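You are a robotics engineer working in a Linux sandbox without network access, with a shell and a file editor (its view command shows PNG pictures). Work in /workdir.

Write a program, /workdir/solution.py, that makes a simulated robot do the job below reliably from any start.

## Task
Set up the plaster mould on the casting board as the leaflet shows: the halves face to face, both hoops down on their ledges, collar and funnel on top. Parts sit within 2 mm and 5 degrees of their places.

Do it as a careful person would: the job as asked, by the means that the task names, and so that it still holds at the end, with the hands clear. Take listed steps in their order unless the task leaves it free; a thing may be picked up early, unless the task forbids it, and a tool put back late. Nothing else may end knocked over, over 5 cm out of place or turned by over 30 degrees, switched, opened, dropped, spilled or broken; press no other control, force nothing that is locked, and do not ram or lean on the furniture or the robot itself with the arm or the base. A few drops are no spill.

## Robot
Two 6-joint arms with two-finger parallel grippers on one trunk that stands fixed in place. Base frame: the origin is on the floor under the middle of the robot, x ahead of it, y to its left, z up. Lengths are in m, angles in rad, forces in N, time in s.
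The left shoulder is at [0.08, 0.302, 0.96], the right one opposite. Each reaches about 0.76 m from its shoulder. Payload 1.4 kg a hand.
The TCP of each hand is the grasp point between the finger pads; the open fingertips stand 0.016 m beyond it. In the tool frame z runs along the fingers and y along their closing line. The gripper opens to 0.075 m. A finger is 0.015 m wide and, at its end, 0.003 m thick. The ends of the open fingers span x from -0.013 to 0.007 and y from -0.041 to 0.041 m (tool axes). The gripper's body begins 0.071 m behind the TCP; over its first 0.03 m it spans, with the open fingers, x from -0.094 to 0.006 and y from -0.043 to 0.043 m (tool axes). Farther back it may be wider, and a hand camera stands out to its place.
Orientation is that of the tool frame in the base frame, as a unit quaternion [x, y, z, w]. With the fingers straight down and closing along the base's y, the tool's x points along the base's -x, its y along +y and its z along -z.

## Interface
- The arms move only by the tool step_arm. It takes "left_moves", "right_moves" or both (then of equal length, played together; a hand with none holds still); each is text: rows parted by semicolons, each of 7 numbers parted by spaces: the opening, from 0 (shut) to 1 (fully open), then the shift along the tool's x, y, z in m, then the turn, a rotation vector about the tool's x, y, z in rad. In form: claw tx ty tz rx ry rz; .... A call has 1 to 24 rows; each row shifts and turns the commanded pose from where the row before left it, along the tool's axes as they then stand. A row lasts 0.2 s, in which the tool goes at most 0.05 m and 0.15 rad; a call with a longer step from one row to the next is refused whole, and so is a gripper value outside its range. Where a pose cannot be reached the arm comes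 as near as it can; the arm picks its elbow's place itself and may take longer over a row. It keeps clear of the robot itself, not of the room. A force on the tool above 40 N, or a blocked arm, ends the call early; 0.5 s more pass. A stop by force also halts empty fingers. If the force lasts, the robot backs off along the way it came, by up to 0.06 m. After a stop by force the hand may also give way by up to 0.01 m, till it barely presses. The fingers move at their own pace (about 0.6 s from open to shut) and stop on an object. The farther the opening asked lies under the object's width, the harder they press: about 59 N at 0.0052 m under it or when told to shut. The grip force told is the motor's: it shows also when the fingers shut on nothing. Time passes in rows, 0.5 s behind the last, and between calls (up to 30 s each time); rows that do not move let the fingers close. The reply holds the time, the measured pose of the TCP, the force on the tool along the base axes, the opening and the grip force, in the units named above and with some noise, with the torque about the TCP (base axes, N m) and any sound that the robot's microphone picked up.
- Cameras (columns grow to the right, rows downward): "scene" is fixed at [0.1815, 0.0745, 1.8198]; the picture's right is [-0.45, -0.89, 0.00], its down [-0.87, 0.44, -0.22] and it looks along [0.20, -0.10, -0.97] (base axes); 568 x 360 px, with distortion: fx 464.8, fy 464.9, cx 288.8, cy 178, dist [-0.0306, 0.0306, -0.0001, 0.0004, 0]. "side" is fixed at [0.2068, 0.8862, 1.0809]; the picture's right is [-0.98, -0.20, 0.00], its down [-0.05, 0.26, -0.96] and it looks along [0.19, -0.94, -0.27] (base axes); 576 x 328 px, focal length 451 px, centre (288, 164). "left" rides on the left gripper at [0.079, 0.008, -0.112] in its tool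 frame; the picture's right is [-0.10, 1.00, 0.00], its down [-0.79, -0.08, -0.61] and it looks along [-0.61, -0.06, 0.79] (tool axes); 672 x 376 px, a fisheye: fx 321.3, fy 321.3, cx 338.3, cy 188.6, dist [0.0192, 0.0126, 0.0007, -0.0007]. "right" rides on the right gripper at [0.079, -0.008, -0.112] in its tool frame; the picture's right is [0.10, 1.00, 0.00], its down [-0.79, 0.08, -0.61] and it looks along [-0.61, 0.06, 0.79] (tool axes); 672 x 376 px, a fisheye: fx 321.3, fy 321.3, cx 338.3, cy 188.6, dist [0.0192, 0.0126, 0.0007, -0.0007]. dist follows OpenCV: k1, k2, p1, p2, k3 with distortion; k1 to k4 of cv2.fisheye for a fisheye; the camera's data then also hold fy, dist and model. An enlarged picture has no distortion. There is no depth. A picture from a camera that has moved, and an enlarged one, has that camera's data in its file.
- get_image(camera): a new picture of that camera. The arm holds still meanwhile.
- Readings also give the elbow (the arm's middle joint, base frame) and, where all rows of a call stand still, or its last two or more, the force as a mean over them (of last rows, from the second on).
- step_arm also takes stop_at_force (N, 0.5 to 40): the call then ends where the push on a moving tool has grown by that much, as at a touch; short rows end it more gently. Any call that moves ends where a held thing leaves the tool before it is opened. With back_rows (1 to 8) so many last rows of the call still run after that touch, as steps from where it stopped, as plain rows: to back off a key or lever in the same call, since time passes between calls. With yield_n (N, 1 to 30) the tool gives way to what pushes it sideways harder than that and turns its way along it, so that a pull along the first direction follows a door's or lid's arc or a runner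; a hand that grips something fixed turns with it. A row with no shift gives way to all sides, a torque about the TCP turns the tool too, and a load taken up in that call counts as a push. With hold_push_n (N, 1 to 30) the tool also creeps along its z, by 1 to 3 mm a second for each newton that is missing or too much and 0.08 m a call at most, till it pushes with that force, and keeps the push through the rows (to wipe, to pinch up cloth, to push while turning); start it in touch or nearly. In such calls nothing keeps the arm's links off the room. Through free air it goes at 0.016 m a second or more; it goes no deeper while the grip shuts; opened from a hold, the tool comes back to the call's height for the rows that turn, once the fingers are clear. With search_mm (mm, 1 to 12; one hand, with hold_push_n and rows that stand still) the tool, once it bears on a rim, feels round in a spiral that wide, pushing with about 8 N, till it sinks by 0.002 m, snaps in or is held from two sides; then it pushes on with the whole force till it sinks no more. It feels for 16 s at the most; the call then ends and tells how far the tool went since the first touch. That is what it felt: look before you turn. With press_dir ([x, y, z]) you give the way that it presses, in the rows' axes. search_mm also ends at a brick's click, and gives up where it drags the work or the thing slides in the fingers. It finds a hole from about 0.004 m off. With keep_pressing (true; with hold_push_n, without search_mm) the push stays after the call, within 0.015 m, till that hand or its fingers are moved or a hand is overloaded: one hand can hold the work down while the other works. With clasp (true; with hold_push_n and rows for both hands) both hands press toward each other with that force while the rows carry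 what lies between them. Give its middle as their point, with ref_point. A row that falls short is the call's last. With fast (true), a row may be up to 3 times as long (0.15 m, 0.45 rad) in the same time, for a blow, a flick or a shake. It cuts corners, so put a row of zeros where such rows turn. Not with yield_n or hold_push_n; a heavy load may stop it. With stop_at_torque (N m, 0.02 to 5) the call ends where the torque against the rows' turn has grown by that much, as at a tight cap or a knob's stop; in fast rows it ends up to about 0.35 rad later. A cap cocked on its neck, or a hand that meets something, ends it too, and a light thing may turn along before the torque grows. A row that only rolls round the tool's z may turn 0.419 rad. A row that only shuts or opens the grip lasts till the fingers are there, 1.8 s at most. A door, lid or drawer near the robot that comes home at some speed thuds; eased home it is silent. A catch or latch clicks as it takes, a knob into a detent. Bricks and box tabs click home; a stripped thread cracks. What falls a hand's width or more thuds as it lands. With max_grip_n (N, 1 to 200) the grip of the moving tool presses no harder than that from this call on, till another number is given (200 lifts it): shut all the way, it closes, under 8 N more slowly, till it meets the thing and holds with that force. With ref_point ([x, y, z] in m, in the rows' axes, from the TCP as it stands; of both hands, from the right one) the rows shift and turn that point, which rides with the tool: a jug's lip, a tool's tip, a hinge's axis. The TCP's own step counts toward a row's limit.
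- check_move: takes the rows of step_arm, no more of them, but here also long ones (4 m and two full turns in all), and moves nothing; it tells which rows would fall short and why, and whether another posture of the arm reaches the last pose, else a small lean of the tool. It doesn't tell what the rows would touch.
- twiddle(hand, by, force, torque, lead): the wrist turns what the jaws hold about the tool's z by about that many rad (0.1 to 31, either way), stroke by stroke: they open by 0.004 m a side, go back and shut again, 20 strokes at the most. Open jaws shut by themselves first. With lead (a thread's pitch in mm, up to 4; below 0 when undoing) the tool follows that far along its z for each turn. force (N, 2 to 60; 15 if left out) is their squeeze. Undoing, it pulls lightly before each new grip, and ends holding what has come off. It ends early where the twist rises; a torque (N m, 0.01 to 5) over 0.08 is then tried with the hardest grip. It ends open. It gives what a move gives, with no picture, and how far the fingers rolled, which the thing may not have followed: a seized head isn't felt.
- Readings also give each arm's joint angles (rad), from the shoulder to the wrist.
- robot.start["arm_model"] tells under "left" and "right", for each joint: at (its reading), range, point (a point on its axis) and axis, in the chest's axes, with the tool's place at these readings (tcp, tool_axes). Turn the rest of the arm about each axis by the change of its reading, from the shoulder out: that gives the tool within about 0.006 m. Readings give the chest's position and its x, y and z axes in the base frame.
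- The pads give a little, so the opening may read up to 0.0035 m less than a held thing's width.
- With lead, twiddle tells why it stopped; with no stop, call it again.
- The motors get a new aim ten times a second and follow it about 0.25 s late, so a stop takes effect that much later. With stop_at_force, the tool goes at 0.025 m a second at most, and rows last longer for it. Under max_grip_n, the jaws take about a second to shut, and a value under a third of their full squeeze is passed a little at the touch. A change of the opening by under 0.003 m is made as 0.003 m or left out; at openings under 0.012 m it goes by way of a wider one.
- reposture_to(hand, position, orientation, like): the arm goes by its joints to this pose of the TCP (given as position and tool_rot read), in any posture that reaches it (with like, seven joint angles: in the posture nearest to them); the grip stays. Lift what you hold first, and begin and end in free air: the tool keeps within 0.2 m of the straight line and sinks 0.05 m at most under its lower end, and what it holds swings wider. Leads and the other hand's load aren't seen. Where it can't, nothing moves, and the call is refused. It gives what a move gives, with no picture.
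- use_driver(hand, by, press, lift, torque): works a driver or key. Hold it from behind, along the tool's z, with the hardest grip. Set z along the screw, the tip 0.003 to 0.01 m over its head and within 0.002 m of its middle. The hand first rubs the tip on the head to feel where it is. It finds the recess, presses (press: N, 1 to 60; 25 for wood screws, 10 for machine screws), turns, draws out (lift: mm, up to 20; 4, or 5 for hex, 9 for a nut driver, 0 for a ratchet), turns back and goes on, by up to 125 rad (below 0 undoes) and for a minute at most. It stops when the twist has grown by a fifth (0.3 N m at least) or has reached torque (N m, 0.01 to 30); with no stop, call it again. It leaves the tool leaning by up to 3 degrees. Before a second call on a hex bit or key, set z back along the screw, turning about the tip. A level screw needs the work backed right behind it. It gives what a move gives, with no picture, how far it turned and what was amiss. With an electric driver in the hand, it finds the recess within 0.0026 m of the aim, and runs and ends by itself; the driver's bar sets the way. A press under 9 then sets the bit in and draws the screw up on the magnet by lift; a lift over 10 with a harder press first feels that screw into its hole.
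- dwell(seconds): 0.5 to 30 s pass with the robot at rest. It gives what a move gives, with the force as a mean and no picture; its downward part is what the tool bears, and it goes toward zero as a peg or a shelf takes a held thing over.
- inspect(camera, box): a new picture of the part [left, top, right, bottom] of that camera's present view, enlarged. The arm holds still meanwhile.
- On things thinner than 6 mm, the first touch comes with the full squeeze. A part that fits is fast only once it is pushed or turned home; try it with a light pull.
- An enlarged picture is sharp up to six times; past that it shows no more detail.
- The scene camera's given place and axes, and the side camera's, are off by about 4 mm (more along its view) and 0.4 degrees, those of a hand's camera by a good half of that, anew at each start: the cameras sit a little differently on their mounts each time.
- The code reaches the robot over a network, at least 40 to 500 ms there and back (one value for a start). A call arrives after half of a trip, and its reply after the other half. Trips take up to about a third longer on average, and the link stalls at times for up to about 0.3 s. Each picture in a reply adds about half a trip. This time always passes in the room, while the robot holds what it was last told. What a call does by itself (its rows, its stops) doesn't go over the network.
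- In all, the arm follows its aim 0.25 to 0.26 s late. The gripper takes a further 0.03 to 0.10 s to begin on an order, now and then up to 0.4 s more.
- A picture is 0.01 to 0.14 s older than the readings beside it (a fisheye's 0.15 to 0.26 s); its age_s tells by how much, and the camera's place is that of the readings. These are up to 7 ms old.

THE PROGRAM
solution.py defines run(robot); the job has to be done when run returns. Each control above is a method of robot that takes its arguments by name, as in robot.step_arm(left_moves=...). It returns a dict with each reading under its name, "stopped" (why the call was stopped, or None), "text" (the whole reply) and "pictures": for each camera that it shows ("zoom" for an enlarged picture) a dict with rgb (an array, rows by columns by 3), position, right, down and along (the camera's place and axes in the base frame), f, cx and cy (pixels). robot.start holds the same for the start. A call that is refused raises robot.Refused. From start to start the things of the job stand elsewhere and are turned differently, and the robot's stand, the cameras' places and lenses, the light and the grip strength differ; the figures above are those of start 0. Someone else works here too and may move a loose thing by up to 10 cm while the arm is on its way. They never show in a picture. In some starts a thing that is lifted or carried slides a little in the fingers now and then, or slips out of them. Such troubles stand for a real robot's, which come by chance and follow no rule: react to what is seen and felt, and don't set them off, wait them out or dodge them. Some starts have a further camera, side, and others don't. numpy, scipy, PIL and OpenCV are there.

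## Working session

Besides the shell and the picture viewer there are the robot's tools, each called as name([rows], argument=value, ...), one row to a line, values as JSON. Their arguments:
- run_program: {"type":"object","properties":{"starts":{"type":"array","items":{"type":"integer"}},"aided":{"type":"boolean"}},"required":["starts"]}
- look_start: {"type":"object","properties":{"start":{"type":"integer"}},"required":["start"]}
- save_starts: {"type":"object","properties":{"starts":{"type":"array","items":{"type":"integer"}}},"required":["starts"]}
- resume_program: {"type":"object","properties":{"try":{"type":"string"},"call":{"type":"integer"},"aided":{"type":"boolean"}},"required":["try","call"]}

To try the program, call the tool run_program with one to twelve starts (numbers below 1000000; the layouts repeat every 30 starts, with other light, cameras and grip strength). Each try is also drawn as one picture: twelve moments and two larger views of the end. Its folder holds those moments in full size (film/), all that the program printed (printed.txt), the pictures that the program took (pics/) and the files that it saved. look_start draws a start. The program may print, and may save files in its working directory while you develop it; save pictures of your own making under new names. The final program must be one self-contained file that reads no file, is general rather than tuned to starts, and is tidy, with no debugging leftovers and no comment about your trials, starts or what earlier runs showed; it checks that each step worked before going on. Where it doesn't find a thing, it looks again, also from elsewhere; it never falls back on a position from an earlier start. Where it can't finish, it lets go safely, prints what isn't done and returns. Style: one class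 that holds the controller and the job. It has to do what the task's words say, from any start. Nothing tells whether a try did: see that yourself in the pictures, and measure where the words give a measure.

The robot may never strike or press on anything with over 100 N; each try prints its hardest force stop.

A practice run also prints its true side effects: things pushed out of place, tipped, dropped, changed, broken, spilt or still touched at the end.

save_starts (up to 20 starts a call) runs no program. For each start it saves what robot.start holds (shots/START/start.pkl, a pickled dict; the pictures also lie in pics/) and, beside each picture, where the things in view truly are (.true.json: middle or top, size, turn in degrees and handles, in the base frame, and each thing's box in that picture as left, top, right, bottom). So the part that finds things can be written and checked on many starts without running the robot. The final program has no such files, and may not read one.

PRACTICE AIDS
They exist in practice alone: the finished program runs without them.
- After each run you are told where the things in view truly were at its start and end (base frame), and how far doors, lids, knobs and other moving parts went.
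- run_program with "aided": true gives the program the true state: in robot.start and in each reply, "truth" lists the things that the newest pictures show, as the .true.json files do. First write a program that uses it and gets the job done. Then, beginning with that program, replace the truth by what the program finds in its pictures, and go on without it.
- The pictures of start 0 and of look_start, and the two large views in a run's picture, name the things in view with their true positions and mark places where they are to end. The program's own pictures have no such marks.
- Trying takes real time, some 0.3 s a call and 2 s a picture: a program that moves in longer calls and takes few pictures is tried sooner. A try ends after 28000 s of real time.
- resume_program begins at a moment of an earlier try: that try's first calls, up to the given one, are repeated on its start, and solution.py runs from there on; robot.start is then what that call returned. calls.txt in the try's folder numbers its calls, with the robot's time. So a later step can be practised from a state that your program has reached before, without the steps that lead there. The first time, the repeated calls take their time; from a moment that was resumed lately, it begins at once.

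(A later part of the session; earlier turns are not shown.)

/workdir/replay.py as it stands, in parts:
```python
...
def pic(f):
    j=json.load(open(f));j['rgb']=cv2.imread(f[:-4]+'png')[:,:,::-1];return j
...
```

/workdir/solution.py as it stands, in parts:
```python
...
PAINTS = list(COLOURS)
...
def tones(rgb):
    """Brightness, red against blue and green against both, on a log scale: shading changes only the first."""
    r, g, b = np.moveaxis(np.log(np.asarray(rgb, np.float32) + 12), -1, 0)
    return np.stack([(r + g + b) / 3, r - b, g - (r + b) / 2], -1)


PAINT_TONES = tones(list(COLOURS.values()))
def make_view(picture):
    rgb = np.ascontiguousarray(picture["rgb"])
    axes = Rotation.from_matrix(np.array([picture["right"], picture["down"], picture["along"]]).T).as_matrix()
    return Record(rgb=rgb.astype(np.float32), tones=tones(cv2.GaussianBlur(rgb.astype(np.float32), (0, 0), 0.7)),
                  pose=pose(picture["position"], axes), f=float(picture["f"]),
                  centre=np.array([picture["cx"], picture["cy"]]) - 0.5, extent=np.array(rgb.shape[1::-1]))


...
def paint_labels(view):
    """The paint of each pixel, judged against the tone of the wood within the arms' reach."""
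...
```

```bash
cd /workdir; cat src/i_plan.py src/j_job.py
```

```text
    # ------------------------------------------------------------ planning

    def placed(self, kind):
        return [thing.pose for thing in self.things if thing.placed and thing.kind == kind]

    def seats(self, kind):
        """The free poses in which a part may sit on what is set up so far, drawn halfway to the board's middle."""
        if kind == "foot":
            support = self.board.pose
        elif kind in ("half", "funnel"):
            support, = self.placed("foot" if kind == "half" else "collar")
        else:
            first, second = self.placed("half")
            support = nudged(first, gap(first, second @ pose(axes=turn(2, np.pi))) / 2)
        support = shifted(support, (self.board.pose - support)[:3, 3] * [0.5, 0.5, 0])
        seats = support @ pose(axes=turn(2, ROUND if kind == "funnel" else (0, np.pi))) @ pose(KIT[kind].seat)
        taken = self.placed(kind)
        return np.array([seat for seat in seats if all(size(gap(seat, other)[:3]) > 20 * MM for other in taken)])

    def grip_costs(self, arm, thing):
        """What each grip on a part costs in itself; more where this arm has failed with one like it."""
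        grips = KIT[thing.kind].grips
        apart = [np.linalg.norm((grips.holding - holding)[:, :3] * [0.04, 0.04, 0.04, 1], axis=(1, 2))
                 for hand, holding in thing.failures if hand == arm.hand]
        return grips.cost + sum(2 * np.exp(-(distances / 0.025) ** 2) for distances in apart)

    def reach_costs(self, arm, tools, lift=HOVER * UP):
        """How awkward it is to hold the tool at these poses and above them; infinite where it can't be done."""
        low, high = self.joints_for(arm, tools), self.joints_for(arm, shifted(tools, lift))
        margin = np.minimum(self.margin(arm, low), self.margin(arm, high)) - min(2 * self.doubt(arm), 0.03)
        lean = np.arctan2(-tools[..., 2, 0], -tools[..., 2, 2])
        stretch = 1 / np.maximum(np.sin(low[..., 2] - 0.24), 0.1) ** 2 - 1
        costs = (0.07 / np.maximum(margin, 0.03)) ** 2 + ((lean - 10 * DEG) / (30 * DEG)) ** 2 + 0.4 * stretch
        return np.where(margin > (0.0 if arm.thing else 0.03), costs, np.inf)

    def with_crowding(self, costs, arm, thing, tools, grips, lift=HOVER * UP, beside=(), most=400):
        """Adds to the lowest costs (a column a grip) that of what crowds the hand on its way down to these poses."""
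        chosen = np.unravel_index(np.argsort(costs, axis=None)[:min(np.isfinite(costs).sum(), most)], costs.shape)
        out, grips, bodies = np.full(costs.shape, np.inf), some(grips, chosen[-1]), self.surroundings(thing) + [TRUNK]
        if len(chosen[0]):
            lifts = np.broadcast_to(lift, (*costs.shape, 3))[chosen]
            sweep = pose(np.linspace(0, lifts, 4, axis=1)) @ tools[chosen][:, None]
            opened, shut = (carry(sweep, hand_points(width)[:, None]) for width in (grips.opening, grips.width))
            near = [body for body in bodies if among(body, self.stack() + [self.holder])] + list(beside) + [TABLE_LEVEL]
            tight = np.minimum(*(clearance(points, HAND.radii, near, 5 * MM).min(1) for points in (opened, shut)))
            loose = clearance(opened, HAND.radii, [body for body in bodies if not among(body, near)], 25 * MM).min(1)
            crowding = (8 * MM / np.maximum(loose, 2 * MM)) ** 2 + (1.5 * MM / np.maximum(tight, MM)) ** 2
            slack = 1.5 * MM * bool(arm.thing)
            clear = (tight > 1.5 * MM - slack) & (loose > 3 * MM - slack)
            out[chosen] = np.where(clear, costs[chosen] + crowding, np.inf)
        return out

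    def hold_costs(self, arm, thing, tools, grips, extra, lift=HOVER * UP, **options):
        return self.with_crowding(extra + self.reach_costs(arm, tools, lift), arm, thing, tools, grips, lift, **options)

    def seat_costs(self, arm, thing, grips, extra):
        """For each seat of a part and each grip, the cost of setting it there.

        A first half must leave room for the second, and had better not stand between the second and the camera.
        """
        kit, seats = KIT[thing.kind], self.seats(thing.kind)

        def costs_at(seats, arm, grips, extra, second, **options):
            lifts = seats[..., None, :3, :3] @ way_in(kit.rise, second)
            hidden = second * (grips.holding[:, 0, 0] < -0.3)
            extra = np.where(grips.twist > 0, np.inf, extra + 2 * hidden)
            return self.hold_costs(arm, thing, seats[..., None, :, :] @ grips.holding, grips, extra, lifts, **options)

        costs = costs_at(seats, arm, grips, extra, bool(self.placed(thing.kind)))
        for i, seat in enumerate(seats if thing.kind == "half" and len(seats) == 2 else ()):
            first = [Record(shape=thing.shape, pose=seat)]
            later = [costs_at(seats[1 - i], either, kit.grips, kit.grips.cost, True, beside=first, most=100)
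                     for either in self.arms]
            costs[i] += min(30, np.min(later))
        return costs

    def free_spots(self, thing, rest):
        """Poses on the table with room all round for a part that rests in this way."""
        places = np.mgrid[0.2:0.6:0.025, -0.45:0.55:0.025, TABLE:TABLE + 1].reshape(3, -1).T
        on_top = clearance((places[:, None] + circle(0, 0, 0.06, -0.01, 8))[..., None, :], 0, [self.table]).max(1) < 0
        spots = pose(places[on_top, None], turn(2, yaws_of(thing.kind, rest, 15 * DEG))).reshape(-1, 4, 4) @ rest
        outline = thing.shape.points[carry(rest, thing.shape.points)[:, 2] < 22 * MM][::12]
        return spots[clearance(carry(spots, outline), 0, self.surroundings(thing)) > 22 * MM]

    def takes(self, thing):
        """For each arm, the grips on a part and what it costs to take it with each."""
        grips = KIT[thing.kind].grips
        return [(arm, grips, self.hold_costs(arm, thing, thing.pose @ grips.taking, grips, self.grip_costs(arm, thing)))
                for arm in self.arms]

    def best_spots(self, thing, spots, stages):
        """Plans for a few of these spots at which some way (arm, grips, tool poses, costs) of each stage works."""
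        def rough(arm, held, frames, costs):
            usable = np.argsort(costs)[:min(np.isfinite(costs).sum(), 1000)]
            hand = carry(spots[0] @ frames[usable], hand_points(held.opening[usable]))
            usable = usable[(hand[..., 2] - HAND.radii).min(-1) > TABLE]
            usable = usable[::len(usable) // 40 + 1]
            return (self.reach_costs(arm, spots[:, None] @ frames[usable]) + costs[usable]).min(1, initial=np.inf)

        def exact(spot, ways):
            options = [(arm, held, self.hold_costs(arm, thing, spot @ frames, held, costs, most=100))
                       for arm, held, frames, costs in ways]
            arm, held, costs = min(options, key=lambda option: option[2].min())
            return Record(arm=arm, thing=thing, grip=some(held, costs.argmin()), cost=costs.min(), spot=spot)

        way = 4 * np.linalg.norm(spots[:, :3, 3] - thing.pose[:3, 3], axis=1) + 3 * (1 - spots[:, 2, 2])
        totals = way + sum(np.min([rough(*option) for option in ways], axis=0) for ways in stages)
        plans = []
        for i in np.argsort(totals)[:min(np.isfinite(totals).sum(), 300):3]:
            legs = [exact(spots[i], ways) for ways in stages]
            legs[0].cost = RELAY_COST + way[i] + sum(leg.cost for leg in legs)
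            plans += legs[:int(np.isfinite(legs[0].cost))]
            if len(plans) == 5:
                break
        return plans

    def plan_relay(self, thing, takes, onward=True):
        """A place on the table to leave a part, if so wanted such that it can go on to its seat.

        It is left upright or as it last lay; the funnel can only lie. takes lists the ways to get it there: an arm,
        grips and what each grip has cost so far.
        """
        grips, rests, plans = KIT[thing.kind].grips, KIT[thing.kind].rests, []
        stages = [[(arm, held, held.holding, costs) for arm, held, costs in takes]]
        if onward:
            seatings = [self.seat_costs(arm, thing, grips, self.grip_costs(arm, thing)).min(0) for arm in self.arms]
            stages.append([(arm, grips, grips.taking, costs) for arm, costs in zip(self.arms, seatings)])
        for rest in rests[1:] if thing.kind == "funnel" else rests[:1] + [thing.rest] * bool(tilt(thing.rest)):
            spots = self.free_spots(thing, rest)
            plans += self.best_spots(thing, spots, stages) if len(spots) else []
        return min(plans, key=lambda plan: plan.cost, default=None)

    def with_halves(self):
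        """The job as it will stand with both halves on the foot."""
        later = copy(self)
        later.things = self.things + [Record(kind="half", shape=SHAPES["half"], pose=seat, arm=None, mounted=True,
                                             placed=True) for seat in self.seats("half")]
        return later

    def plan_clearing(self):
        """While the halves aren't on yet, a way to move a flat part to which they would bar the way."""
        if self.placed("foot") and not self.placed("half"):
            ahead = self.with_halves()
            for thing in (thing for thing in self.standing() if thing.kind in AFTER_HALVES):
                now, later = (min(costs.min() for _, _, costs in job.takes(thing)) for job in (self, ahead))
                if later > now + RELAY_COST and (plan := ahead.plan_relay(thing, self.takes(thing))):
                    return plan
        return None

    def plan_pick(self, kind):
        """Which part of a kind to take, with which arm and how: straight to its seat, or else by way of the table."""
        grips, plans = KIT[kind].grips, []
        things = [t for t in self.things if t.kind == kind and not t.placed and t.pose is not None]
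        things = [t for t in things if t.mounted] or things
        for thing, arm in product(things, self.arms):
            tools = thing.pose @ grips.taking
            costs = self.grip_costs(arm, thing) + self.reach_costs(arm, tools)
            costs = self.with_crowding(self.seat_costs(arm, thing, grips, costs).min(0), arm, thing, tools, grips)
            plans.append(Record(arm=arm, thing=thing, grip=some(grips, costs.argmin()), cost=costs.min(), spot=None))
        for thing in things if min(plan.cost for plan in plans) > 1.5 * RELAY_COST else ():
            plans += filter(None, [self.plan_relay(thing, self.takes(thing))])
        best = min(plans, key=lambda plan: plan.cost)
        if not np.isfinite(best.cost):
            raise RuntimeError(f"no arm can bring the {kind} to its seat")
        return best

    # ------------------------------------------------------------ the job

    def approach(self, arm, target, subject):
        """Goes to a pose that depends on what is seen; while the arm is little known, it looks from farther back."""
        centres, radii = self.spheres(arm)
        for _ in range(3):
            goal = hover = self.joints_for(arm, target())
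            needed, bodies = min(2.5 * self.doubt(arm), 60 * MM), self.obstacles(arm)
            for back in (0.03, 0.06, 0.09, 0.12):
                if needed < 8 * MM or clearance(carry(self.tool(arm, hover), centres), radii, bodies, 0.1) > needed:
                    break
                hover = displaced(arm.hand, goal, -back * forward(arm.hand, goal)[:3, 2])
            if self.margin(arm, goal) < 0:
                raise RuntimeError(f"the {arm.hand} arm can't reach the {subject.kind}")
            self.travel(arm, hover)
            self.sight(arm, subject)
            if hover is goal:
                break

    def lower(self, arm, above, start, end, free=True):
        """Goes down in short steps, each aimed anew; False if the tool strays or something holds it up."""
        for height in np.linspace(start, end, int((start - end) / (7 * MM)) + 2)[1:]:
            self.glide(arm, above(height), 3.5 * MM, free)
            off = self.offset(arm, above(height))
            if off[2] < -(11 if free else 6) * MM or free and size(off[:2]) > 6 * MM:
                return False
        return True

    def pick(self, arm, thing, grip):
        self.park(self.other(arm))
        arm.opening, arm.target, arm.grip = grip.opening, thing, grip
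        lift = max(KIT[thing.kind].rise * thing.mounted, 32 * MM + KIT[thing.kind].rest)

        def above(height):
            return shifted(thing.pose @ grip.taking, height * UP)

        self.approach(arm, lambda: above(HOVER), thing)
        self.settle(arm, above(HOVER), 5 * MM, 1)
        self.glide(arm, above(24 * MM))
        self.sight(arm, thing)
        self.settle(arm, above(24 * MM), 2.5 * MM, 2)
        down = self.lower(arm, above, 24 * MM, MM / 2)
        self.sight(arm, thing)
        if down:
            self.settle(arm, above(MM / 2), 1.2 * MM, free=False)
        if self.miss(arm, above(0)) > 4 * MM:
            raise RuntimeError(f"the fingers didn't get down round the {thing.kind}")
        self.work_jaws(arm, 0.0)
        if not self.holds(arm):
            self.lose(thing)
            raise RuntimeError(f"the fingers didn't close on the {thing.kind}")
        self.note_holder(thing)
        thing.arm, thing.mounted, arm.thing = arm, False, thing
        in_hand = between_pads(inverse(self.tool(arm)) @ thing.pose, grip.holding)
        spread = in_pads(MM, DEG) + in_air(0.5 * MM, 0.8 * DEG) + in_air(0.005, 0.25) * grip.twist
        self.put(thing, self.tool(arm) @ in_hand, spread)
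        self.rise(arm, lift, 6 * MM)
        self.look(arm)

    def let_go(self, arm, rise):
        """Opens the fingers and draws the hand up, clear of the part."""
        thing = arm.thing
        thing.arm = arm.thing = None
        self.put(thing, thing.pose, in_air(1.5 * MM, 1.5 * DEG))
        self.work_jaws(arm, arm.grip.opening)
        self.rise(arm, rise)

    def set_down(self, arm, spot):
        thing, ready = arm.thing, 4 * MM

        def above(height):
            return shifted(spot, height * UP) @ inverse(thing.in_hand)

        self.travel(arm, self.joints_for(arm, above(30 * MM)))
        self.look(arm)
        self.lower(arm, above, 30 * MM, ready)
        self.settle(arm, above(ready), 1.5 * MM)
        if not self.lower(arm, above, ready, -2.5 * MM, free=False) and self.offset(arm, above(0))[2] < -5 * MM:
            raise RuntimeError(f"the {thing.kind} couldn't be set down")
        self.let_go(arm, HOVER)
        thing.relayed = False
        if tilt(spot) > DEG:
            self.fallen.add(thing.kind)
        else:
            thing.rest = np.eye(4)
        landed = shifted(spot, (thing.pose - spot)[:3, 3] * [1, 1, 0])
        self.put(thing, landed, on_table(2 * MM, 3 * DEG) + self.leeway(thing) / 3)
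        self.sight(arm, thing)

    def check_seat(self, thing, arms=()):
        """Looks whether a part on the stack has gone home: from where these arms are, then from elsewhere."""
        def nearest_seat():
            return min(self.seats(thing.kind), key=lambda seat: size(gap(seat, thing.pose) * MISS_WEIGHTS))

        seat, released = nearest_seat(), thing.pose
        self.loosen(self.stack(), on_table(0.7 * MM, 0.5 * DEG))
        viewers = chain(arms, self.look_round(carry(seat, thing.shape.middle[None])[0]))
        if not any(self.shows_on_mould(arm, thing, seat, released) for arm in viewers):
            self.lose(thing)
            raise RuntimeError(f"the {thing.kind} doesn't show on the mould")
        seat = nearest_seat()
        off = gap(np.eye(4), inverse(seat) @ thing.pose)
        if size(off[:2]) > min(1.4 + 0.3 * thing.alarms, 2) * MM or abs(off[2]) > 1.8 * MM or size(off[3:5]) > 3 * DEG:
            thing.alarms += 1
            raise RuntimeError(f"the {thing.kind} didn't go home")
        self.put(thing, levelled(thing.pose, seat[2, 3]), on_table(0.3 * MM, 0.3 * DEG))
        thing.placed = True

    def seek_on_mould(self, thing):
        """A part that isn't on the table may lie on the stack."""
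        for seat in () if thing is self.board else self.seats(thing.kind)[:1 + (thing.kind == "half")]:
            thing.pose, thing.mounted = seat, True
            if self.attempt(self.check_seat, thing) or thing.pose is not None:
                return
        raise RuntimeError(f"the {thing.kind} can't be found")

    def place(self, arm, index):
        """Lines the held part up over a seat, lowers it home and lets go; a second half comes in from the side."""
        thing, kit = arm.thing, KIT[arm.thing.kind]
        second, ready = bool(self.placed(thing.kind)), kit.entry + 4 * MM

        def above(height):
            return self.seats(thing.kind)[index] @ pose(way_in(height, second)) @ inverse(thing.in_hand)

        def line_up(height, within, looks):
            for _ in range(looks):
                self.sight(arm, self.board)
                if not within < self.miss(arm, above(height)) < 5 * MM + height / 2:
                    break
                self.settle(arm, above(height), 0.7 * within)

        self.approach(arm, lambda: above(kit.rise), self.board)
        self.settle(arm, above(kit.rise), 2 * MM)
        if self.lower(arm, above, kit.rise, ready):
            line_up(ready, MM, 3)
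        if self.miss(arm, above(ready)) > 4 * MM:
            raise RuntimeError(f"the {thing.kind} couldn't be lined up")
        down = self.lower(arm, above, ready, 1.5 * MM, False)
        self.loosen(self.stack(), on_table(0.7 * MM, 0.5 * DEG))
        if down:
            line_up(1.5 * MM, 0.8 * MM, 2)
        off = self.offset(arm, above(0))
        if size(off[:2]) > 2.5 * MM or off[2] < -4.5 * MM or size(off[3:5]) > 4 * DEG:
            raise RuntimeError(f"the {thing.kind} caught on its way down")
        thing.mounted = True
        self.let_go(arm, max(kit.rise, 35 * MM))
        self.check_seat(thing, [arm])

    def deliver(self, arm, due):
        """Takes the held part to its seat, or else to a place on the table from which it can be taken anew."""
        thing = arm.thing
        grip = some(Record(**{**vars(arm.grip), "holding": inverse(thing.in_hand)}), None)
        failed = sum(holding is arm.grip.holding for _, holding in thing.failures)
        if thing.kind == due and not thing.relayed and failed < 3:
            costs = self.seat_costs(arm, thing, grip, 0.0)[:, 0]
            if np.isfinite(costs.min()):
                return self.place(arm, int(costs.argmin()))
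        takes, plan = [(arm, grip, np.zeros(1))], None
        if thing.kind == due:
            plan = self.plan_relay(thing, takes)
        elif thing.kind in AFTER_HALVES and due == "half":
            plan = self.with_halves().plan_relay(thing, takes)
        plan = plan or self.plan_relay(thing, takes, onward=False)
        if not plan:
            raise RuntimeError(f"there is no room to set the {thing.kind} down")
        self.set_down(arm, plan.spot)

    def undone(self):
        return [kind for i, kind in enumerate(STEPS) if len(self.placed(kind)) <= STEPS[:i].count(kind)]

    def advance(self):
        """Does the next thing that is due."""
        if not self.surveyed or self.lost():
            self.survey()
        due = self.undone()[0]
        missing = [thing for thing in self.lost() if thing.kind in ("board", due)]
        for arm in self.arms:
            if arm.thing:
                return self.deliver(arm, None if missing else due)
        if missing:
            return self.seek_on_mould(missing[0])
        plan = self.plan_clearing() or self.plan_pick(due)
        plan.thing.relayed = plan.spot is not None
        self.pick(plan.arm, plan.thing, plan.grip)

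    def draw_back(self):
        """Frees each hand from wherever a step broke off, and looks how what it still holds now sits in it."""
        for arm in self.arms:
            thing = arm.thing
            if thing and not self.holds(arm):
                thing.arm = arm.thing = None
                self.fallen.add(thing.kind)
                self.lose(thing)
            if arm.target and not arm.parked:
                arm.target.failures.append((arm.hand, arm.grip.holding))
                if not arm.thing:
                    self.work_jaws(arm, arm.grip.opening)
                self.rise(arm, np.clip(TABLE + 0.2 - self.tool(arm)[2, 3], 5 * MM, 60 * MM))
            if arm.thing and not arm.parked:
                self.loosen([arm.thing], in_pads(3 * MM, 4 * DEG))
                self.look(arm)

    def abandon(self, arm):
        """Lowers the held part on the spot until something bears it, and lets go."""
        start, drop = self.tool(arm), carry(arm.thing.pose, arm.thing.shape.corners)[:, 2].min() - TABLE
        self.attempt(self.lower, arm, lambda height: shifted(start, (height - drop) * UP), drop, -2 * MM, False)
        self.let_go(arm, HOVER)

    def attempt(self, step, *arguments):
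        try:
            step(*arguments)
        except (RuntimeError, ValueError, self.robot.Refused) as trouble:
            print(f"Trouble: {trouble}.")
            return False
        return True

    def run(self):
        setbacks = 0
        for _ in range(MOST_MOVES):
            if not self.undone() or setbacks > MOST_SETBACKS:
                break
            if not self.attempt(self.advance):
                setbacks += 1 + 2 * bool(self.lost())
                self.attempt(self.draw_back)
        for arm in self.arms:
            for _ in range(3):
                if arm.thing and not self.attempt(self.deliver, arm, None):
                    self.attempt(self.draw_back)
            if arm.thing:
                self.attempt(self.abandon, arm)
            self.attempt(self.park, arm)
        print("Not set up: " + ", ".join(self.undone()) + "." if self.undone() else "The mould is set up.")


def run(robot):
    MouldJob(robot).run()
```

```bash
cd /workdir; cat src/z_debug.py; cat t_sv.py t_survey.py replay.py; ls runs | tail -20; cat sm.sh lg.sh
```

```text
import pickle, time, traceback
np.set_printoptions(suppress=True, linewidth=200, precision=2)
UN = np.array([MM] * 3 + [DEG] * 3)
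SAVE = True
LOG = open('log.txt', 'w')


class Debug(MouldJob):
    shots = 0
    lags = []
    drawn = []

    def say(self, *a):
        print(f"[{self.reply['t']:6.1f}]", *a, flush=True, file=LOG)

    def come_to_rest(self, arm):
        t, T = self.reply['t'], self.tool(arm)
        super().come_to_rest(arm)
        if size(gap(T, self.tool(arm))[:3]) > 0.5 * MM:
            self.say("  CREPT", gap(T, self.tool(arm)) / UN, "j3 %.2f" % arm.read[2])

    def picture(self, camera, region):
        self.drawn = []
        self.shots += 1
        v = super().picture(camera, region)
        self.state = SAVE and camera != "scene" and pickle.dumps(dict(arm=camera, arms=self.arms, things=self.things, covariance=self.covariance, table=self.table, easel=self.easel, clutter=self.clutter))
        return v

    def play(self, arm, aims):
        try:
            super().play(arm, aims)
        finally:
            for l in self.reply["text"].split("\n"):
                if not l.startswith(("t:", "left_", "right_", "chest", "left joints allow", "right joints allow", "stops so far")) and l.strip():
                    self.say("   >>", l[:200])

    def drive(self, arm, path, free=True):
        before, dr, start = arm.read.copy(), arm.drag.copy(), self.joints(arm)
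        super().drive(arm, path, free)
        self.lags.append(dict(hand=arm.hand, before=before, start=start, path=np.array(path), aim=arm.aim.copy(), read=arm.read.copy(), drag=dr,
                              free=free, held=arm.thing and arm.thing.kind, now=self.joints(arm), t=self.reply['t']))

    def settle(self, arm, goal, *a, **k):
        n, m = len(self.lags), self.miss(arm, goal)
        super().settle(arm, goal, *a, **k)
        self.say(f"  settle {m/MM:.1f} -> {self.miss(arm, goal)/MM:.1f} in {len(self.lags)-n}", self.offset(arm, goal) / UN)

    def lower(self, arm, above, start, end, free=True):
        n, glide, log = len(self.lags), self.glide, []

        def spy(arm, goal, *a):
            glide(arm, goal, *a)
            log.append("(%.1f %.1f %.1f)" % tuple(self.offset(arm, goal)[:3] / MM))
        self.glide = spy
        try:
            r = super().lower(arm, above, start, end, free)
        finally:
            del self.glide
            self.say(f"  lower {start/MM:.0f}->{end/MM:.0f}", " ".join(log), (self.offset(arm, above(end)) / UN)[3:], "j3 %.2f" % arm.read[2])
        return r

    def match(self, view, arm, subjects):
        r = super().match(view, arm, subjects)
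        r.held = bool(subjects) and subjects[0].arm is not None
        return r

    def absorb(self, r):
        self.drawn.append(r.edges)
        super().absorb(r)

    def dump(self, v, arm, tag=""):
        im = np.ascontiguousarray(v.rgb[:, :, ::-1].astype(np.uint8))
        for e in self.drawn:
            for u, ok, o in zip(e.pixels, e.found, e.outline):
                cv2.circle(im, tuple(np.round(u * 8).astype(int)), 9, ((0, 200, 0) if o else (255, 120, 0)) if ok else ((0, 0, 255) if o else (255, 0, 255)), -1, cv2.LINE_AA, 3)
        cv2.imwrite(f"o{self.shots:03d}{tag}.jpg", im)

    def look(self, arm):
        t0, c0 = self.tool(arm), time.time()
        h0 = arm.thing and arm.thing.in_hand
        v = self.last_view = super().look(arm)
        self.say(f"  look#{self.shots} {time.time()-c0:.1f}s tool", gap(t0, self.tool(arm)) / UN, f"doubt {self.doubt(arm)/MM:.1f}",
                 " ".join(f"{t.kind}{'*' * bool(t.arm)}:{t.count}/{t.support:.2f}" for t in self.things if t.pose is not None and t.count >= 15),
                 *(["slid", gap(h0, arm.thing.in_hand) / UN] if arm.thing else []))
        self.dump(v, arm)
        if SAVE:
            import zlib
            open(f"s{self.shots:03d}.pkz", "wb").write(zlib.compress(self.state, 1))
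        return v

    def likeliest(self, view, arm, thing, guesses, spread):
        g, m = super().likeliest(view, arm, thing, guesses, spread)
        self.say(f"  likeliest {thing.kind} merit {m} guess", [i for i, x in enumerate(guesses) if np.array_equal(x, g)])
        return g, m

    def survey(self):
        super().survey()
        self.say("SURVEY", self.shots, "easel", self.easel and (self.easel.pose[:2, 3].round(3), round(heading(self.easel.pose) / DEG)), "clutter", [c.shape.middle[:2].round(2).tolist() for c in self.clutter])
        self.say("   ", "; ".join(f"{t.kind} " + ("LOST" if t.pose is None else f"{t.pose[0,3]:.3f} {t.pose[1,3]:.3f} {heading(t.pose)/DEG:.0f}") for t in self.things))

    def adopt(self, group, frame, doubt):
        if self.surveyed:
            self.say("  adopt", group[0].thing.kind, frame[:2, 3].round(3).tolist(), round(heading(frame) / DEG), "tilt", round(tilt(frame) / DEG), "rest", group[0].pose[2, :3].round(1))
        super().adopt(group, frame, doubt)

    def plan_pick(self, kind):
        t = time.time()
        p = super().plan_pick(kind)
        T = p.thing.pose @ p.grip.taking
        self.say(f"PLAN {p.thing.kind} {p.arm.hand} cost {p.cost:.1f} lean {np.arcsin(-T[2,0])/DEG:.0f} width {p.grip.width/MM:.0f} grip", p.grip.taking[:3, 3] / MM, "spot", None if p.spot is None else (p.spot[:2, 3], round(heading(p.spot) / DEG)), f"{time.time()-t:.1f}s")
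        return p

    def plan_clearing(self):
        p = super().plan_clearing()
        if p:
            self.say('PLAN CLEAR', p.thing.kind, p.arm.hand, p.cost, p.spot[:2, 3])
        return p

    def pick(self, arm, thing, grip):
        super().pick(arm, thing, grip)
        self.say(f" picked width {arm.width/MM:.1f} force {self.reply[arm.hand + '_grip_force']} in-hand off", gap(inverse(grip.holding), thing.in_hand) / UN)

    def place(self, arm, index):
        self.say(" PLACE", arm.thing.kind, index)
        super().place(arm, index)

    def set_down(self, arm, spot):
        self.say(" SET DOWN", arm.thing.kind, spot[:2, 3].round(3).tolist(), round(heading(spot) / DEG))
        super().set_down(arm, spot)

    def check_seat(self, thing, arms=()):
        seat = min(self.seats(thing.kind), key=lambda seat: size(gap(seat, thing.pose) * MISS_WEIGHTS))
        self.say("  released at", gap(np.eye(4), inverse(seat) @ thing.pose) / UN)
        try:
            super().check_seat(thing, arms)
        finally:
            if thing.pose is not None:
                self.say(f"  seat check {thing.count}/{thing.support:.2f}", gap(np.eye(4), inverse(seat) @ thing.pose) / UN)
                self.dump(self.last_view, None, "i")
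        self.say(" SEATED", thing.kind)

    def attempt(self, step, *arguments):
        def spy(*a):
            try:
                step(*a)
            except Exception as e:
                self.say("TROUBLE", e, "" if isinstance(e, RuntimeError) else traceback.format_exc())
                raise
        ok = super().attempt(spy, *arguments)
        if not ok:
            self.say("  ^^^ widths", [a.width for a in self.arms], "tool", [self.tool(a)[:3, 3].round(3).tolist() for a in self.arms])
        return ok


def run(robot):
    job = Debug(robot)
    try:
        job.run()
    except Exception:
        print(traceback.format_exc())
    for arm in job.arms:
        job.say(arm.hand, "offsets", arm.model[OFFSETS] / DEG, "base", arm.model[BASE] / UN, "mount", arm.model[MOUNT] / UN, "drag", arm.drag)
    pickle.dump(job.lags, open("lags.pkl", "wb"))
import sys,pickle,json,glob,re
from solution import *
from replay import pic,START
run,first=sys.argv[1],int(sys.argv[2])
d='runs/'+run
Z=sorted(glob.glob(d+'/pics/*_zoom.json'))
ims=[]
PAL=np.array([COLOURS[p] for p in PAINTS],np.uint8);PAL[PAINTS.index('blue')]=(0,0,255);PAL[PAINTS.index('red')]=(255,0,0)
for n in map(int,sys.argv[2:]):
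    v=make_view(pic(Z[n-1]));lab=paint_labels(v)
    h=336;w=int(v.extent[0]*h/v.extent[1])
    ims.append(np.r_[cv2.resize(v.rgb.astype(np.uint8),(w,h),interpolation=cv2.INTER_AREA),cv2.resize(PAL[lab],(w,h),interpolation=cv2.INTER_NEAREST)])
cv2.imwrite('tmp.png',np.concatenate(ims,1)[:,:,::-1])
import sys,pickle,json,glob,time,re
from solution import *
from t_plan import L,KIND
def pic(f):
    j=json.load(open(f));j['rgb']=cv2.imread(f[:-4]+'png')[:,:,::-1];return j
class Replay(MouldJob):
    def __init__(self,d):
        st=dict(pickle.load(open('shots/0/start.pkl','rb')));st['pictures']={'scene':pic(d+'/pics/000_scene.json')}
        super().__init__(Record(start=st))
        self.saved=[pic(f) for f in sorted(glob.glob(d+'/pics/*_zoom.json'))];self.n=0;self.log=[]
    def park(self,arm): pass
    def picture(self,camera,region):
        w=self.robot.start['pictures']['scene'];self.n+=1
        if region[2]-region[0]>500: return make_view(self.saved[0])
        c=(np.array(region).reshape(2,2).mean(0)-[w['cx'],w['cy']])/w['f']
        ray=np.array(w['along'])+c[0]*np.array(w['right'])+c[1]*np.array(w['down']);ray/=size(ray)
        vs=[make_view(p) for p in self.saved[1:]]
        return max(vs,key=lambda v:rays_through(v,np.array([v.extent/2]))[0]@ray)
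    def fit_group(self,view,group,frame,others):
        f=super().fit_group(view,group,frame,others);self.log.append((self.n,group[0].thing.kind,f));return f
for d in sys.argv[1:]:
    if d=='-v': continue
    s=int(re.search(r'start(\d+)',d)[1]);job=Replay(d);t=time.time();job.search_scene();out=[];E=[]
    for th in job.things[:1]+job.things[2:]:
        if th.pose is None: out.append(th.kind+' LOST');continue
        tr=min((x for x in L[s%30] if KIND.get(x['name'])==th.kind),key=lambda x:size(th.pose[:2,3]-x['centre'][:2]))
        p=KIT[th.kind].period/DEG;dy=(heading(th.pose)/DEG-tr['yaw']+p/2)%p-p/2
        E.append((th.kind,(th.pose[:2,3]-tr['centre'][:2])/MM,dy*(th.kind!='funnel')))
    m=np.median([e[1] for e in E],0)
    out+=[f'{k} {(e-m).round(1)} {dy:.0f}' for k,e,dy in E if size(e-m)>3.5 or abs(dy)>3]
    sup={}
    for n,k,f in job.log: sup[k]=max(sup.get(k,0),f.support)
    print(s,f'{time.time()-t:.1f}s pics {job.n} shift',m.round(0),'clutter',[c.shape.middle[:2].round(2).tolist() for c in job.clutter if size(c.shape.middle[:2]-WORK_MIDDLE)<.45],out,{k:round(float(v),2) for k,v in sup.items() if v<.85},flush=True)
    if '-v' in sys.argv:
        for n,k,f in job.log: print('    ',n,k,f.frame[:2,3].round(3),round(heading(f.frame)/DEG),round(f.support,2),f.count,round(f.quality,2))
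import sys,pickle,json,glob,time,re,zlib
from solution import *
np.set_printoptions(suppress=True,linewidth=200,precision=2)
UN=np.array([MM]*3+[DEG]*3)
START=pickle.load(open('/workdir/shots/0/start.pkl','rb'))
def pic(f):
    j=json.load(open(f));j['rgb']=cv2.imread(f[:-4]+'png')[:,:,::-1];return j
class Replay(MouldJob):
    def __init__(self,run,n):
        super().__init__(Record(start=START))
        d='/workdir/runs/'+run
        s=pickle.loads(zlib.decompress(open(f'{d}/s{n:03d}.pkz','rb').read()))
        fresh=self.things
        self.arms,self.things,self.covariance,self.table,self.easel,self.clutter=(s[k] for k in ('arms','things','covariance','table','easel','clutter'))
        for t,f in zip(self.things,fresh):
            t.shape=SHAPES[t.kind]
            for k,v in vars(f).items(): vars(t).setdefault(k,v)
        self.board,self.holder=self.things[:2];self.arm=[a for a in self.arms if a.hand==s['arm']][0]
        self.view=make_view(pic(sorted(glob.glob(d+'/pics/*_zoom.json'))[n-1]));self.drawn=[];self.surveyed=True
    def picture(self,camera,region): return self.view
    def come_to_rest(self,arm): pass
    def absorb(self,r):
        self.drawn.append(r.edges);super().absorb(r)
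    def predicted(self,name):
        v=self.view;v.pose=self.eye(self.arm)
        b=[Record(shape=t.shape,pose=t.pose) for t in self.things if t.pose is not None];n=len(b)
        e=expected_edges(v,b+[Record(shape=hand_shape(self.arm.width,False),pose=self.tool(self.arm))]+self.scenery(),range(n))
        e.found=np.ones(len(e.pixels),bool);self.dump(name,[e])
    def dump(self,name,edges=None):
        im=np.ascontiguousarray(self.view.rgb[:,:,::-1].astype(np.uint8))
        for e in edges or self.drawn:
            for u,ok,o in zip(e.pixels,e.found,e.outline):
                cv2.circle(im,tuple(np.round(u*8).astype(int)),11,((0,200,0) if o else (255,120,0)) if ok else ((0,0,255) if o else (255,0,255)),-1,cv2.LINE_AA,3)
        cv2.imwrite(name,im)
    def report(self,t0,h0):
        a=self.arm
        return ' '.join(['tool',str(gap(t0,self.tool(a))/UN)]+[f"{t.kind}{'*'*bool(t.arm)}:{t.count}/{t.support:.2f}" for t in self.things if t.pose is not None and t.count>=15]+(['slid',str(gap(h0,a.thing.in_hand)/UN)] if a.thing else []))
    def again(self):
        a=self.arm;t0,h0=self.tool(a),a.thing and a.thing.in_hand
        self.look(a);return self.report(t0,h0)
if __name__=='__main__':
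    for n in sys.argv[2:]:
        j=Replay(sys.argv[1],int(n))
        if j.arm.mount is not None: j.predicted(f'/tmp/p{n}.png')
        print(n,j.again());j.dump(f'/tmp/f{n}.png')
033_start87
033_start88
033_start89
033_start90
033_start91
033_start92
033_start93
034_start94
035_start100
035_start101
035_start102
035_start104
035_start105
035_start106
035_start107
035_start95
035_start96
035_start97
035_start98
035_start99
#!/bin/bash
# summary of troubles for runs matching a prefix
for r in runs/$1*; do [ -f $r/log.txt ] && { s=$(grep -h "TROUBLE" $r/log.txt | sed 's/.*TROUBLE //' | cut -c1-60 | sort | uniq -c | sed 's/^ *//' | tr '\n' ';'); echo "$r $(tail -1 $r/printed.txt) $s"; }; done
#!/bin/bash
# lg.sh run pattern nth before after
f=runs/$1/log.txt; n=$(grep -n -E "$2" $f | sed -n "${3:-1}p" | cut -d: -f1); a=$((n-${4:-10})); [ $a -lt 1 ] && a=1
sed -n "$a,$((n+${5:-3}))p" $f | sed -E 's/ +/ /g; s/\[ /[/g; s/ \]/]/g' | cut -c1-${W:-210}
```

```bash
cd /workdir; grep -n -E "SURVEY|TROUBLE|adopt|PLAN|SEATED|LOST" runs/035_start99/log.txt | cut -c1-220 | head -50; ls runs/035_start99/pics | head -60; python3 t_sv.py 035_start99 38 39
```

```text
4:[  39.0]   adopt funnel [0.37, -0.098] 0 tilt 0 rest [0. 0. 1.]
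5:[  47.1] SURVEY 12 easel (array([ 0.71, -0.01]), -82) clutter [[0.37, -0.1], [0.32, 0.47]]
7:[  47.1] PLAN foot left cost 0.8 lean 12 width 58 grip [ 1.66 -0.   21.83] spot None 0.4s
28:[  98.3]  SEATED foot
29:[  98.3] PLAN half right cost 1.7 lean 18 width 46 grip [-5.47  0.   73.61] spot None 0.7s
57:[ 184.8]  SEATED half
58:[ 184.8] PLAN half left cost 3.5 lean 42 width 46 grip [ 7.35 -0.   71.95] spot None 0.0s
61:[ 203.0] TROUBLE the half isn't where it was 
63:[ 217.2]   adopt board [0.401, 0.02] -1 tilt 0 rest [0. 0. 1.]
64:[ 217.2]   adopt funnel [0.371, -0.099] 3 tilt 0 rest [0. 0. 1.]
65:[ 217.2]   adopt half [0.545, -0.015] 115 tilt 0 rest [0. 0. 1.]
66:[ 217.2]   adopt collar [0.37, -0.197] 16 tilt 0 rest [0. 0. 1.]
67:[ 217.2]   adopt red [0.571, 0.324] 44 tilt 0 rest [0. 0. 1.]
74:[ 267.6] SURVEY 45 easel (array([ 0.71, -0.01]), -82) clutter [[0.53, 0.18], [0.32, 0.48]]
75:[ 267.6]     board 0.401 0.020 -1; holder 0.371 -0.099 3; foot 0.401 0.020 179; half 0.424 0.019 -1; half 0.545 -0.015 115; blue LOST; red 0.572 0.326 44; collar 0.369 -0.198 16; funnel 0.371 -0.099 3
76:[ 267.6] PLAN half left cost 4.0 lean 30 width 46 grip [11.   -0.   72.93] spot None 0.2s
86:[ 305.1]   adopt board [0.401, 0.019] -1 tilt 0 rest [0. 0. 1.]
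87:[ 305.1]   adopt funnel [0.371, -0.1] 7 tilt 0 rest [0. 0. 1.]
88:[ 305.1]   adopt red [0.571, 0.324] 44 tilt 0 rest [0. 0. 1.]
89:[ 305.1]   adopt collar [0.37, -0.197] 16 tilt 0 rest [0. 0. 1.]
93:[ 332.9] SURVEY 59 easel (array([ 0.71, -0.01]), -82) clutter [[0.53, 0.18], [0.32, 0.47]]
94:[ 332.9]     board 0.401 0.020 -1; holder 0.371 -0.100 7; foot 0.401 0.020 179; half 0.425 0.019 -1; half 0.226 0.506 -129; blue LOST; red 0.571 0.324 44; collar 0.369 -0.198 16; funnel 0.371 -0.101 7
108:[ 368.8]  SEATED half
109:[ 377.2]   adopt board [0.401, 0.019] -1 tilt 0 rest [0. 0. 1.]
110:[ 377.2]   adopt funnel [0.371, -0.1] 14 tilt 0 rest [0. 0. 1.]
111:[ 377.2]   adopt red [0.571, 0.324] 44 tilt 0 rest [0. 0. 1.]
112:[ 377.2]   adopt collar [0.37, -0.197] 16 tilt 0 rest [0. 0. 1.]
119:[ 428.5] SURVEY 77 easel (array([ 0.71, -0.01]), -82) clutter [[0.53, 0.18], [0.32, 0.48]]
120:[ 428.5]     board 0.401 0.020 -1; holder 0.371 -0.100 14; foot 0.401 0.020 179; half 0.425 0.019 -1; half 0.377 0.020 178; blue LOST; red 0.572 0.326 44; collar 0.369 -0.198 16; funnel 0.371 -0.100 14
128:[ 453.6] TROUBLE the blue doesn't show on the mould 
130:[ 453.6] TROUBLE the blue can't be found 
132:[ 465.1]   adopt board [0.401, 0.02] -1 tilt 0 rest [0. 0. 1.]
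133:[ 465.1]   adopt funnel [0.371, -0.099] 3 tilt 0 rest [0. 0. 1.]
134:[ 465.1]   adopt red [0.571, 0.324] 44 tilt 0 rest [0. 0. 1.]
135:[ 465.1]   adopt collar [0.37, -0.197] 16 tilt 0 rest [0. 0. 1.]
142:[ 515.1] SURVEY 92 easel (array([ 0.71, -0.01]), -82) clutter [[0.53, 0.18], [0.32, 0.48]]
143:[ 515.1]     board 0.401 0.020 -1; holder 0.371 -0.099 3; foot 0.401 0.020 179; half 0.426 0.019 -1; half 0.377 0.020 178; blue LOST; red 0.572 0.326 44; collar 0.369 -0.198 16; funnel 0.371 -0.099 3
151:[ 540.5] TROUBLE the blue doesn't show on the mould 
153:[ 540.5] TROUBLE the blue can't be found 
155:[ 552.1]   adopt board [0.401, 0.02] -1 tilt 0 rest [0. 0. 1.]
156:[ 552.1]   adopt funnel [0.371, -0.099] 11 tilt 0 rest [0. 0. 1.]
157:[ 552.1]   adopt red [0.571, 0.324] 44 tilt 0 rest [0. 0. 1.]
158:[ 552.1]   adopt collar [0.37, -0.197] 16 tilt 0 rest [0. 0. 1.]
165:[ 601.8] SURVEY 107 easel (array([ 0.71, -0.01]), -82) clutter [[0.53, 0.18], [0.32, 0.47]]
166:[ 601.8]     board 0.401 0.020 -1; holder 0.371 -0.099 11; foot 0.401 0.020 179; half 0.426 0.019 -1; half 0.377 0.020 178; blue LOST; red 0.572 0.326 44; collar 0.369 -0.198 16; funnel 0.371 -0.100 11
174:[ 627.1] TROUBLE the blue doesn't show on the mould 
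176:[ 627.1] TROUBLE the blue can't be found 
178:[ 638.8]   adopt board [0.401, 0.02] -1 tilt 0 rest [0. 0. 1.]
179:[ 638.8]   adopt funnel [0.371, -0.1] 6 tilt 0 rest [0. 0. 1.]
180:[ 638.8]   adopt red [0.571, 0.324] 44 tilt 0 rest [0. 0. 1.]
000_left.json
000_left.png
000_right.json
000_right.png
000_scene.json
000_scene.png
000_side.json
000_side.png
004_zoom.json
004_zoom.png
005_zoom.json
005_zoom.png
006_zoom.json
006_zoom.png
007_zoom.json
007_zoom.png
009_zoom.json
009_zoom.png
010_zoom.json
010_zoom.png
012_zoom.json
012_zoom.png
013_zoom.json
013_zoom.png
014_zoom.json
014_zoom.png
018_zoom.json
018_zoom.png
022_zoom.json
022_zoom.png
025_zoom.json
025_zoom.png
033_zoom.json
033_zoom.png
036_zoom.json
036_zoom.png
044_zoom.json
044_zoom.png
050_zoom.json
050_zoom.png
055_zoom.json
055_zoom.png
063_zoom.json
063_zoom.png
067_zoom.json
067_zoom.png
072_zoom.json
072_zoom.png
080_zoom.json
080_zoom.png
084_zoom.json
084_zoom.png
088_zoom.json
088_zoom.png
095_zoom.json
095_zoom.png
100_zoom.json
100_zoom.png
105_zoom.json
105_zoom.png
```

```bash
cd /workdir; python3 t_sv.py 035_start99 33 36 39 
```

```text
(no output)
```

View /workdir/tmp.png

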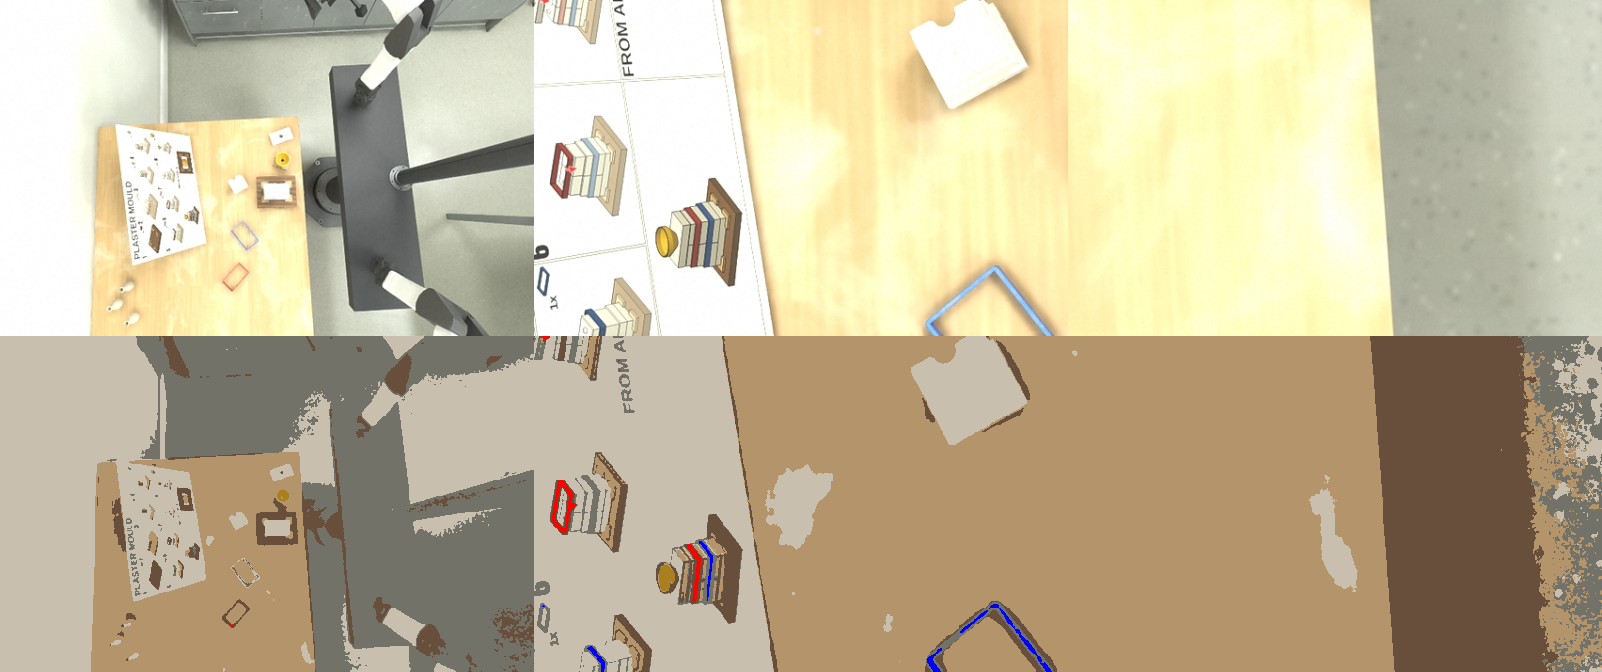

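```bash
cd /workdir; sed -i "s#sorted(glob.glob(d+'/pics/\*_zoom.json'))#sorted(glob.glob(d+'/pics/*_zoom.json'),key=lambda f:int(f.split('/')[-1].split('_')[0]))#" t_sv.py replay.py t_survey.py; python3 t_sv.py 035_start99 36 37 38 39 40
```

```text
(no output)
```

View /workdir/tmp.png

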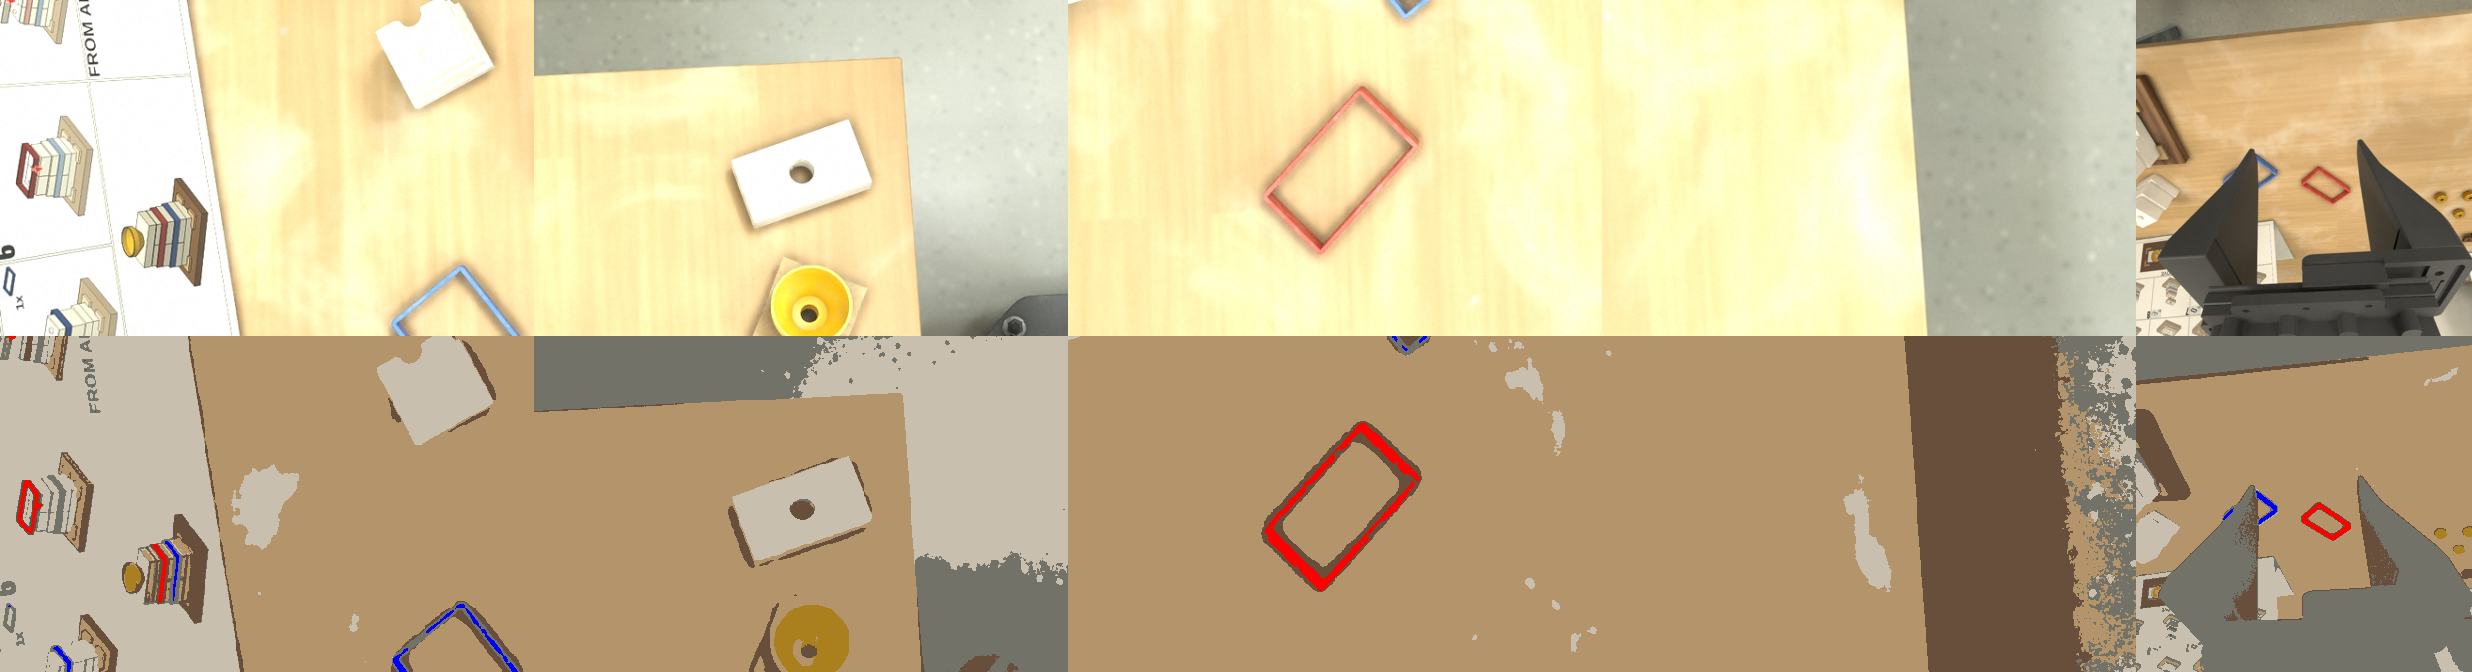

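```bash
cd /workdir; python3 t_sv.py 035_start99 34 35; python3 - <<'E'
import glob,json
from solution import *
from replay import pic
Z=sorted(glob.glob('runs/035_start99/pics/*_zoom.json'),key=lambda f:int(f.split('/')[-1].split('_')[0]))
for n in (34,35,36):
    v=make_view(pic(Z[n-1]));lab=paint_labels(v);print(n,v.extent,v.f)
    for p in ('table','blue','unknown'):
        m=lab==PAINTS.index(p)
        if m.any(): print(p,m.sum(),np.median(v.tones[m],0).round(2),np.median(v.rgb[m],0))
    b=v.tones[...,1]<-0.1
    print('rb<-.1',b.sum(),np.median(v.tones[b],0))
print(PAINT_TONES.round(2))
E
```

```text
34 [568 357] 1369.3
table 108219 [5.45 0.35 0.11] [255. 240. 176.]
blue 10 [ 5.35 -0.44  0.03] [153.5 206.5 254.5]
unknown 41641 [4.71 0.03 0.03] [ 99. 102.  97.]
rb<-.1 23 [ 5.31 -0.34  0.02]
35 [568 357] 1736.1
table 182104 [5.48 0.31 0.12] [255. 248. 184.]
blue 1243 [ 5.34 -0.47  0.03] [150. 204. 254.]
unknown 2916 [ 5.25 -0.23  0.01] [160. 176. 192.]
rb<-.1 3288 [ 5.32 -0.36  0.02]
36 [568 357] 1740.7
table 107853 [5.46 0.33 0.12] [255. 243. 179.]
blue 934 [ 5.31 -0.44  0.02] [145. 199. 247.]
unknown 4666 [5.24 0.03 0.02] [164. 170. 163.]
rb<-.1 2336 [ 5.26 -0.32  0.01]
[[ 5.03  0.49  0.06]
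 [ 4.51  0.49  0.  ]
 [ 5.1   0.46  0.07]
 [ 5.3   0.13  0.02]
 [ 4.74 -0.57 -0.06]
 [ 4.68  0.94 -0.3 ]
 [ 4.63  1.47  0.47]
 [ 5.27  0.15  0.03]
 [ 4.17  0.06  0.  ]
 [ 4.81  0.09  0.04]]
```

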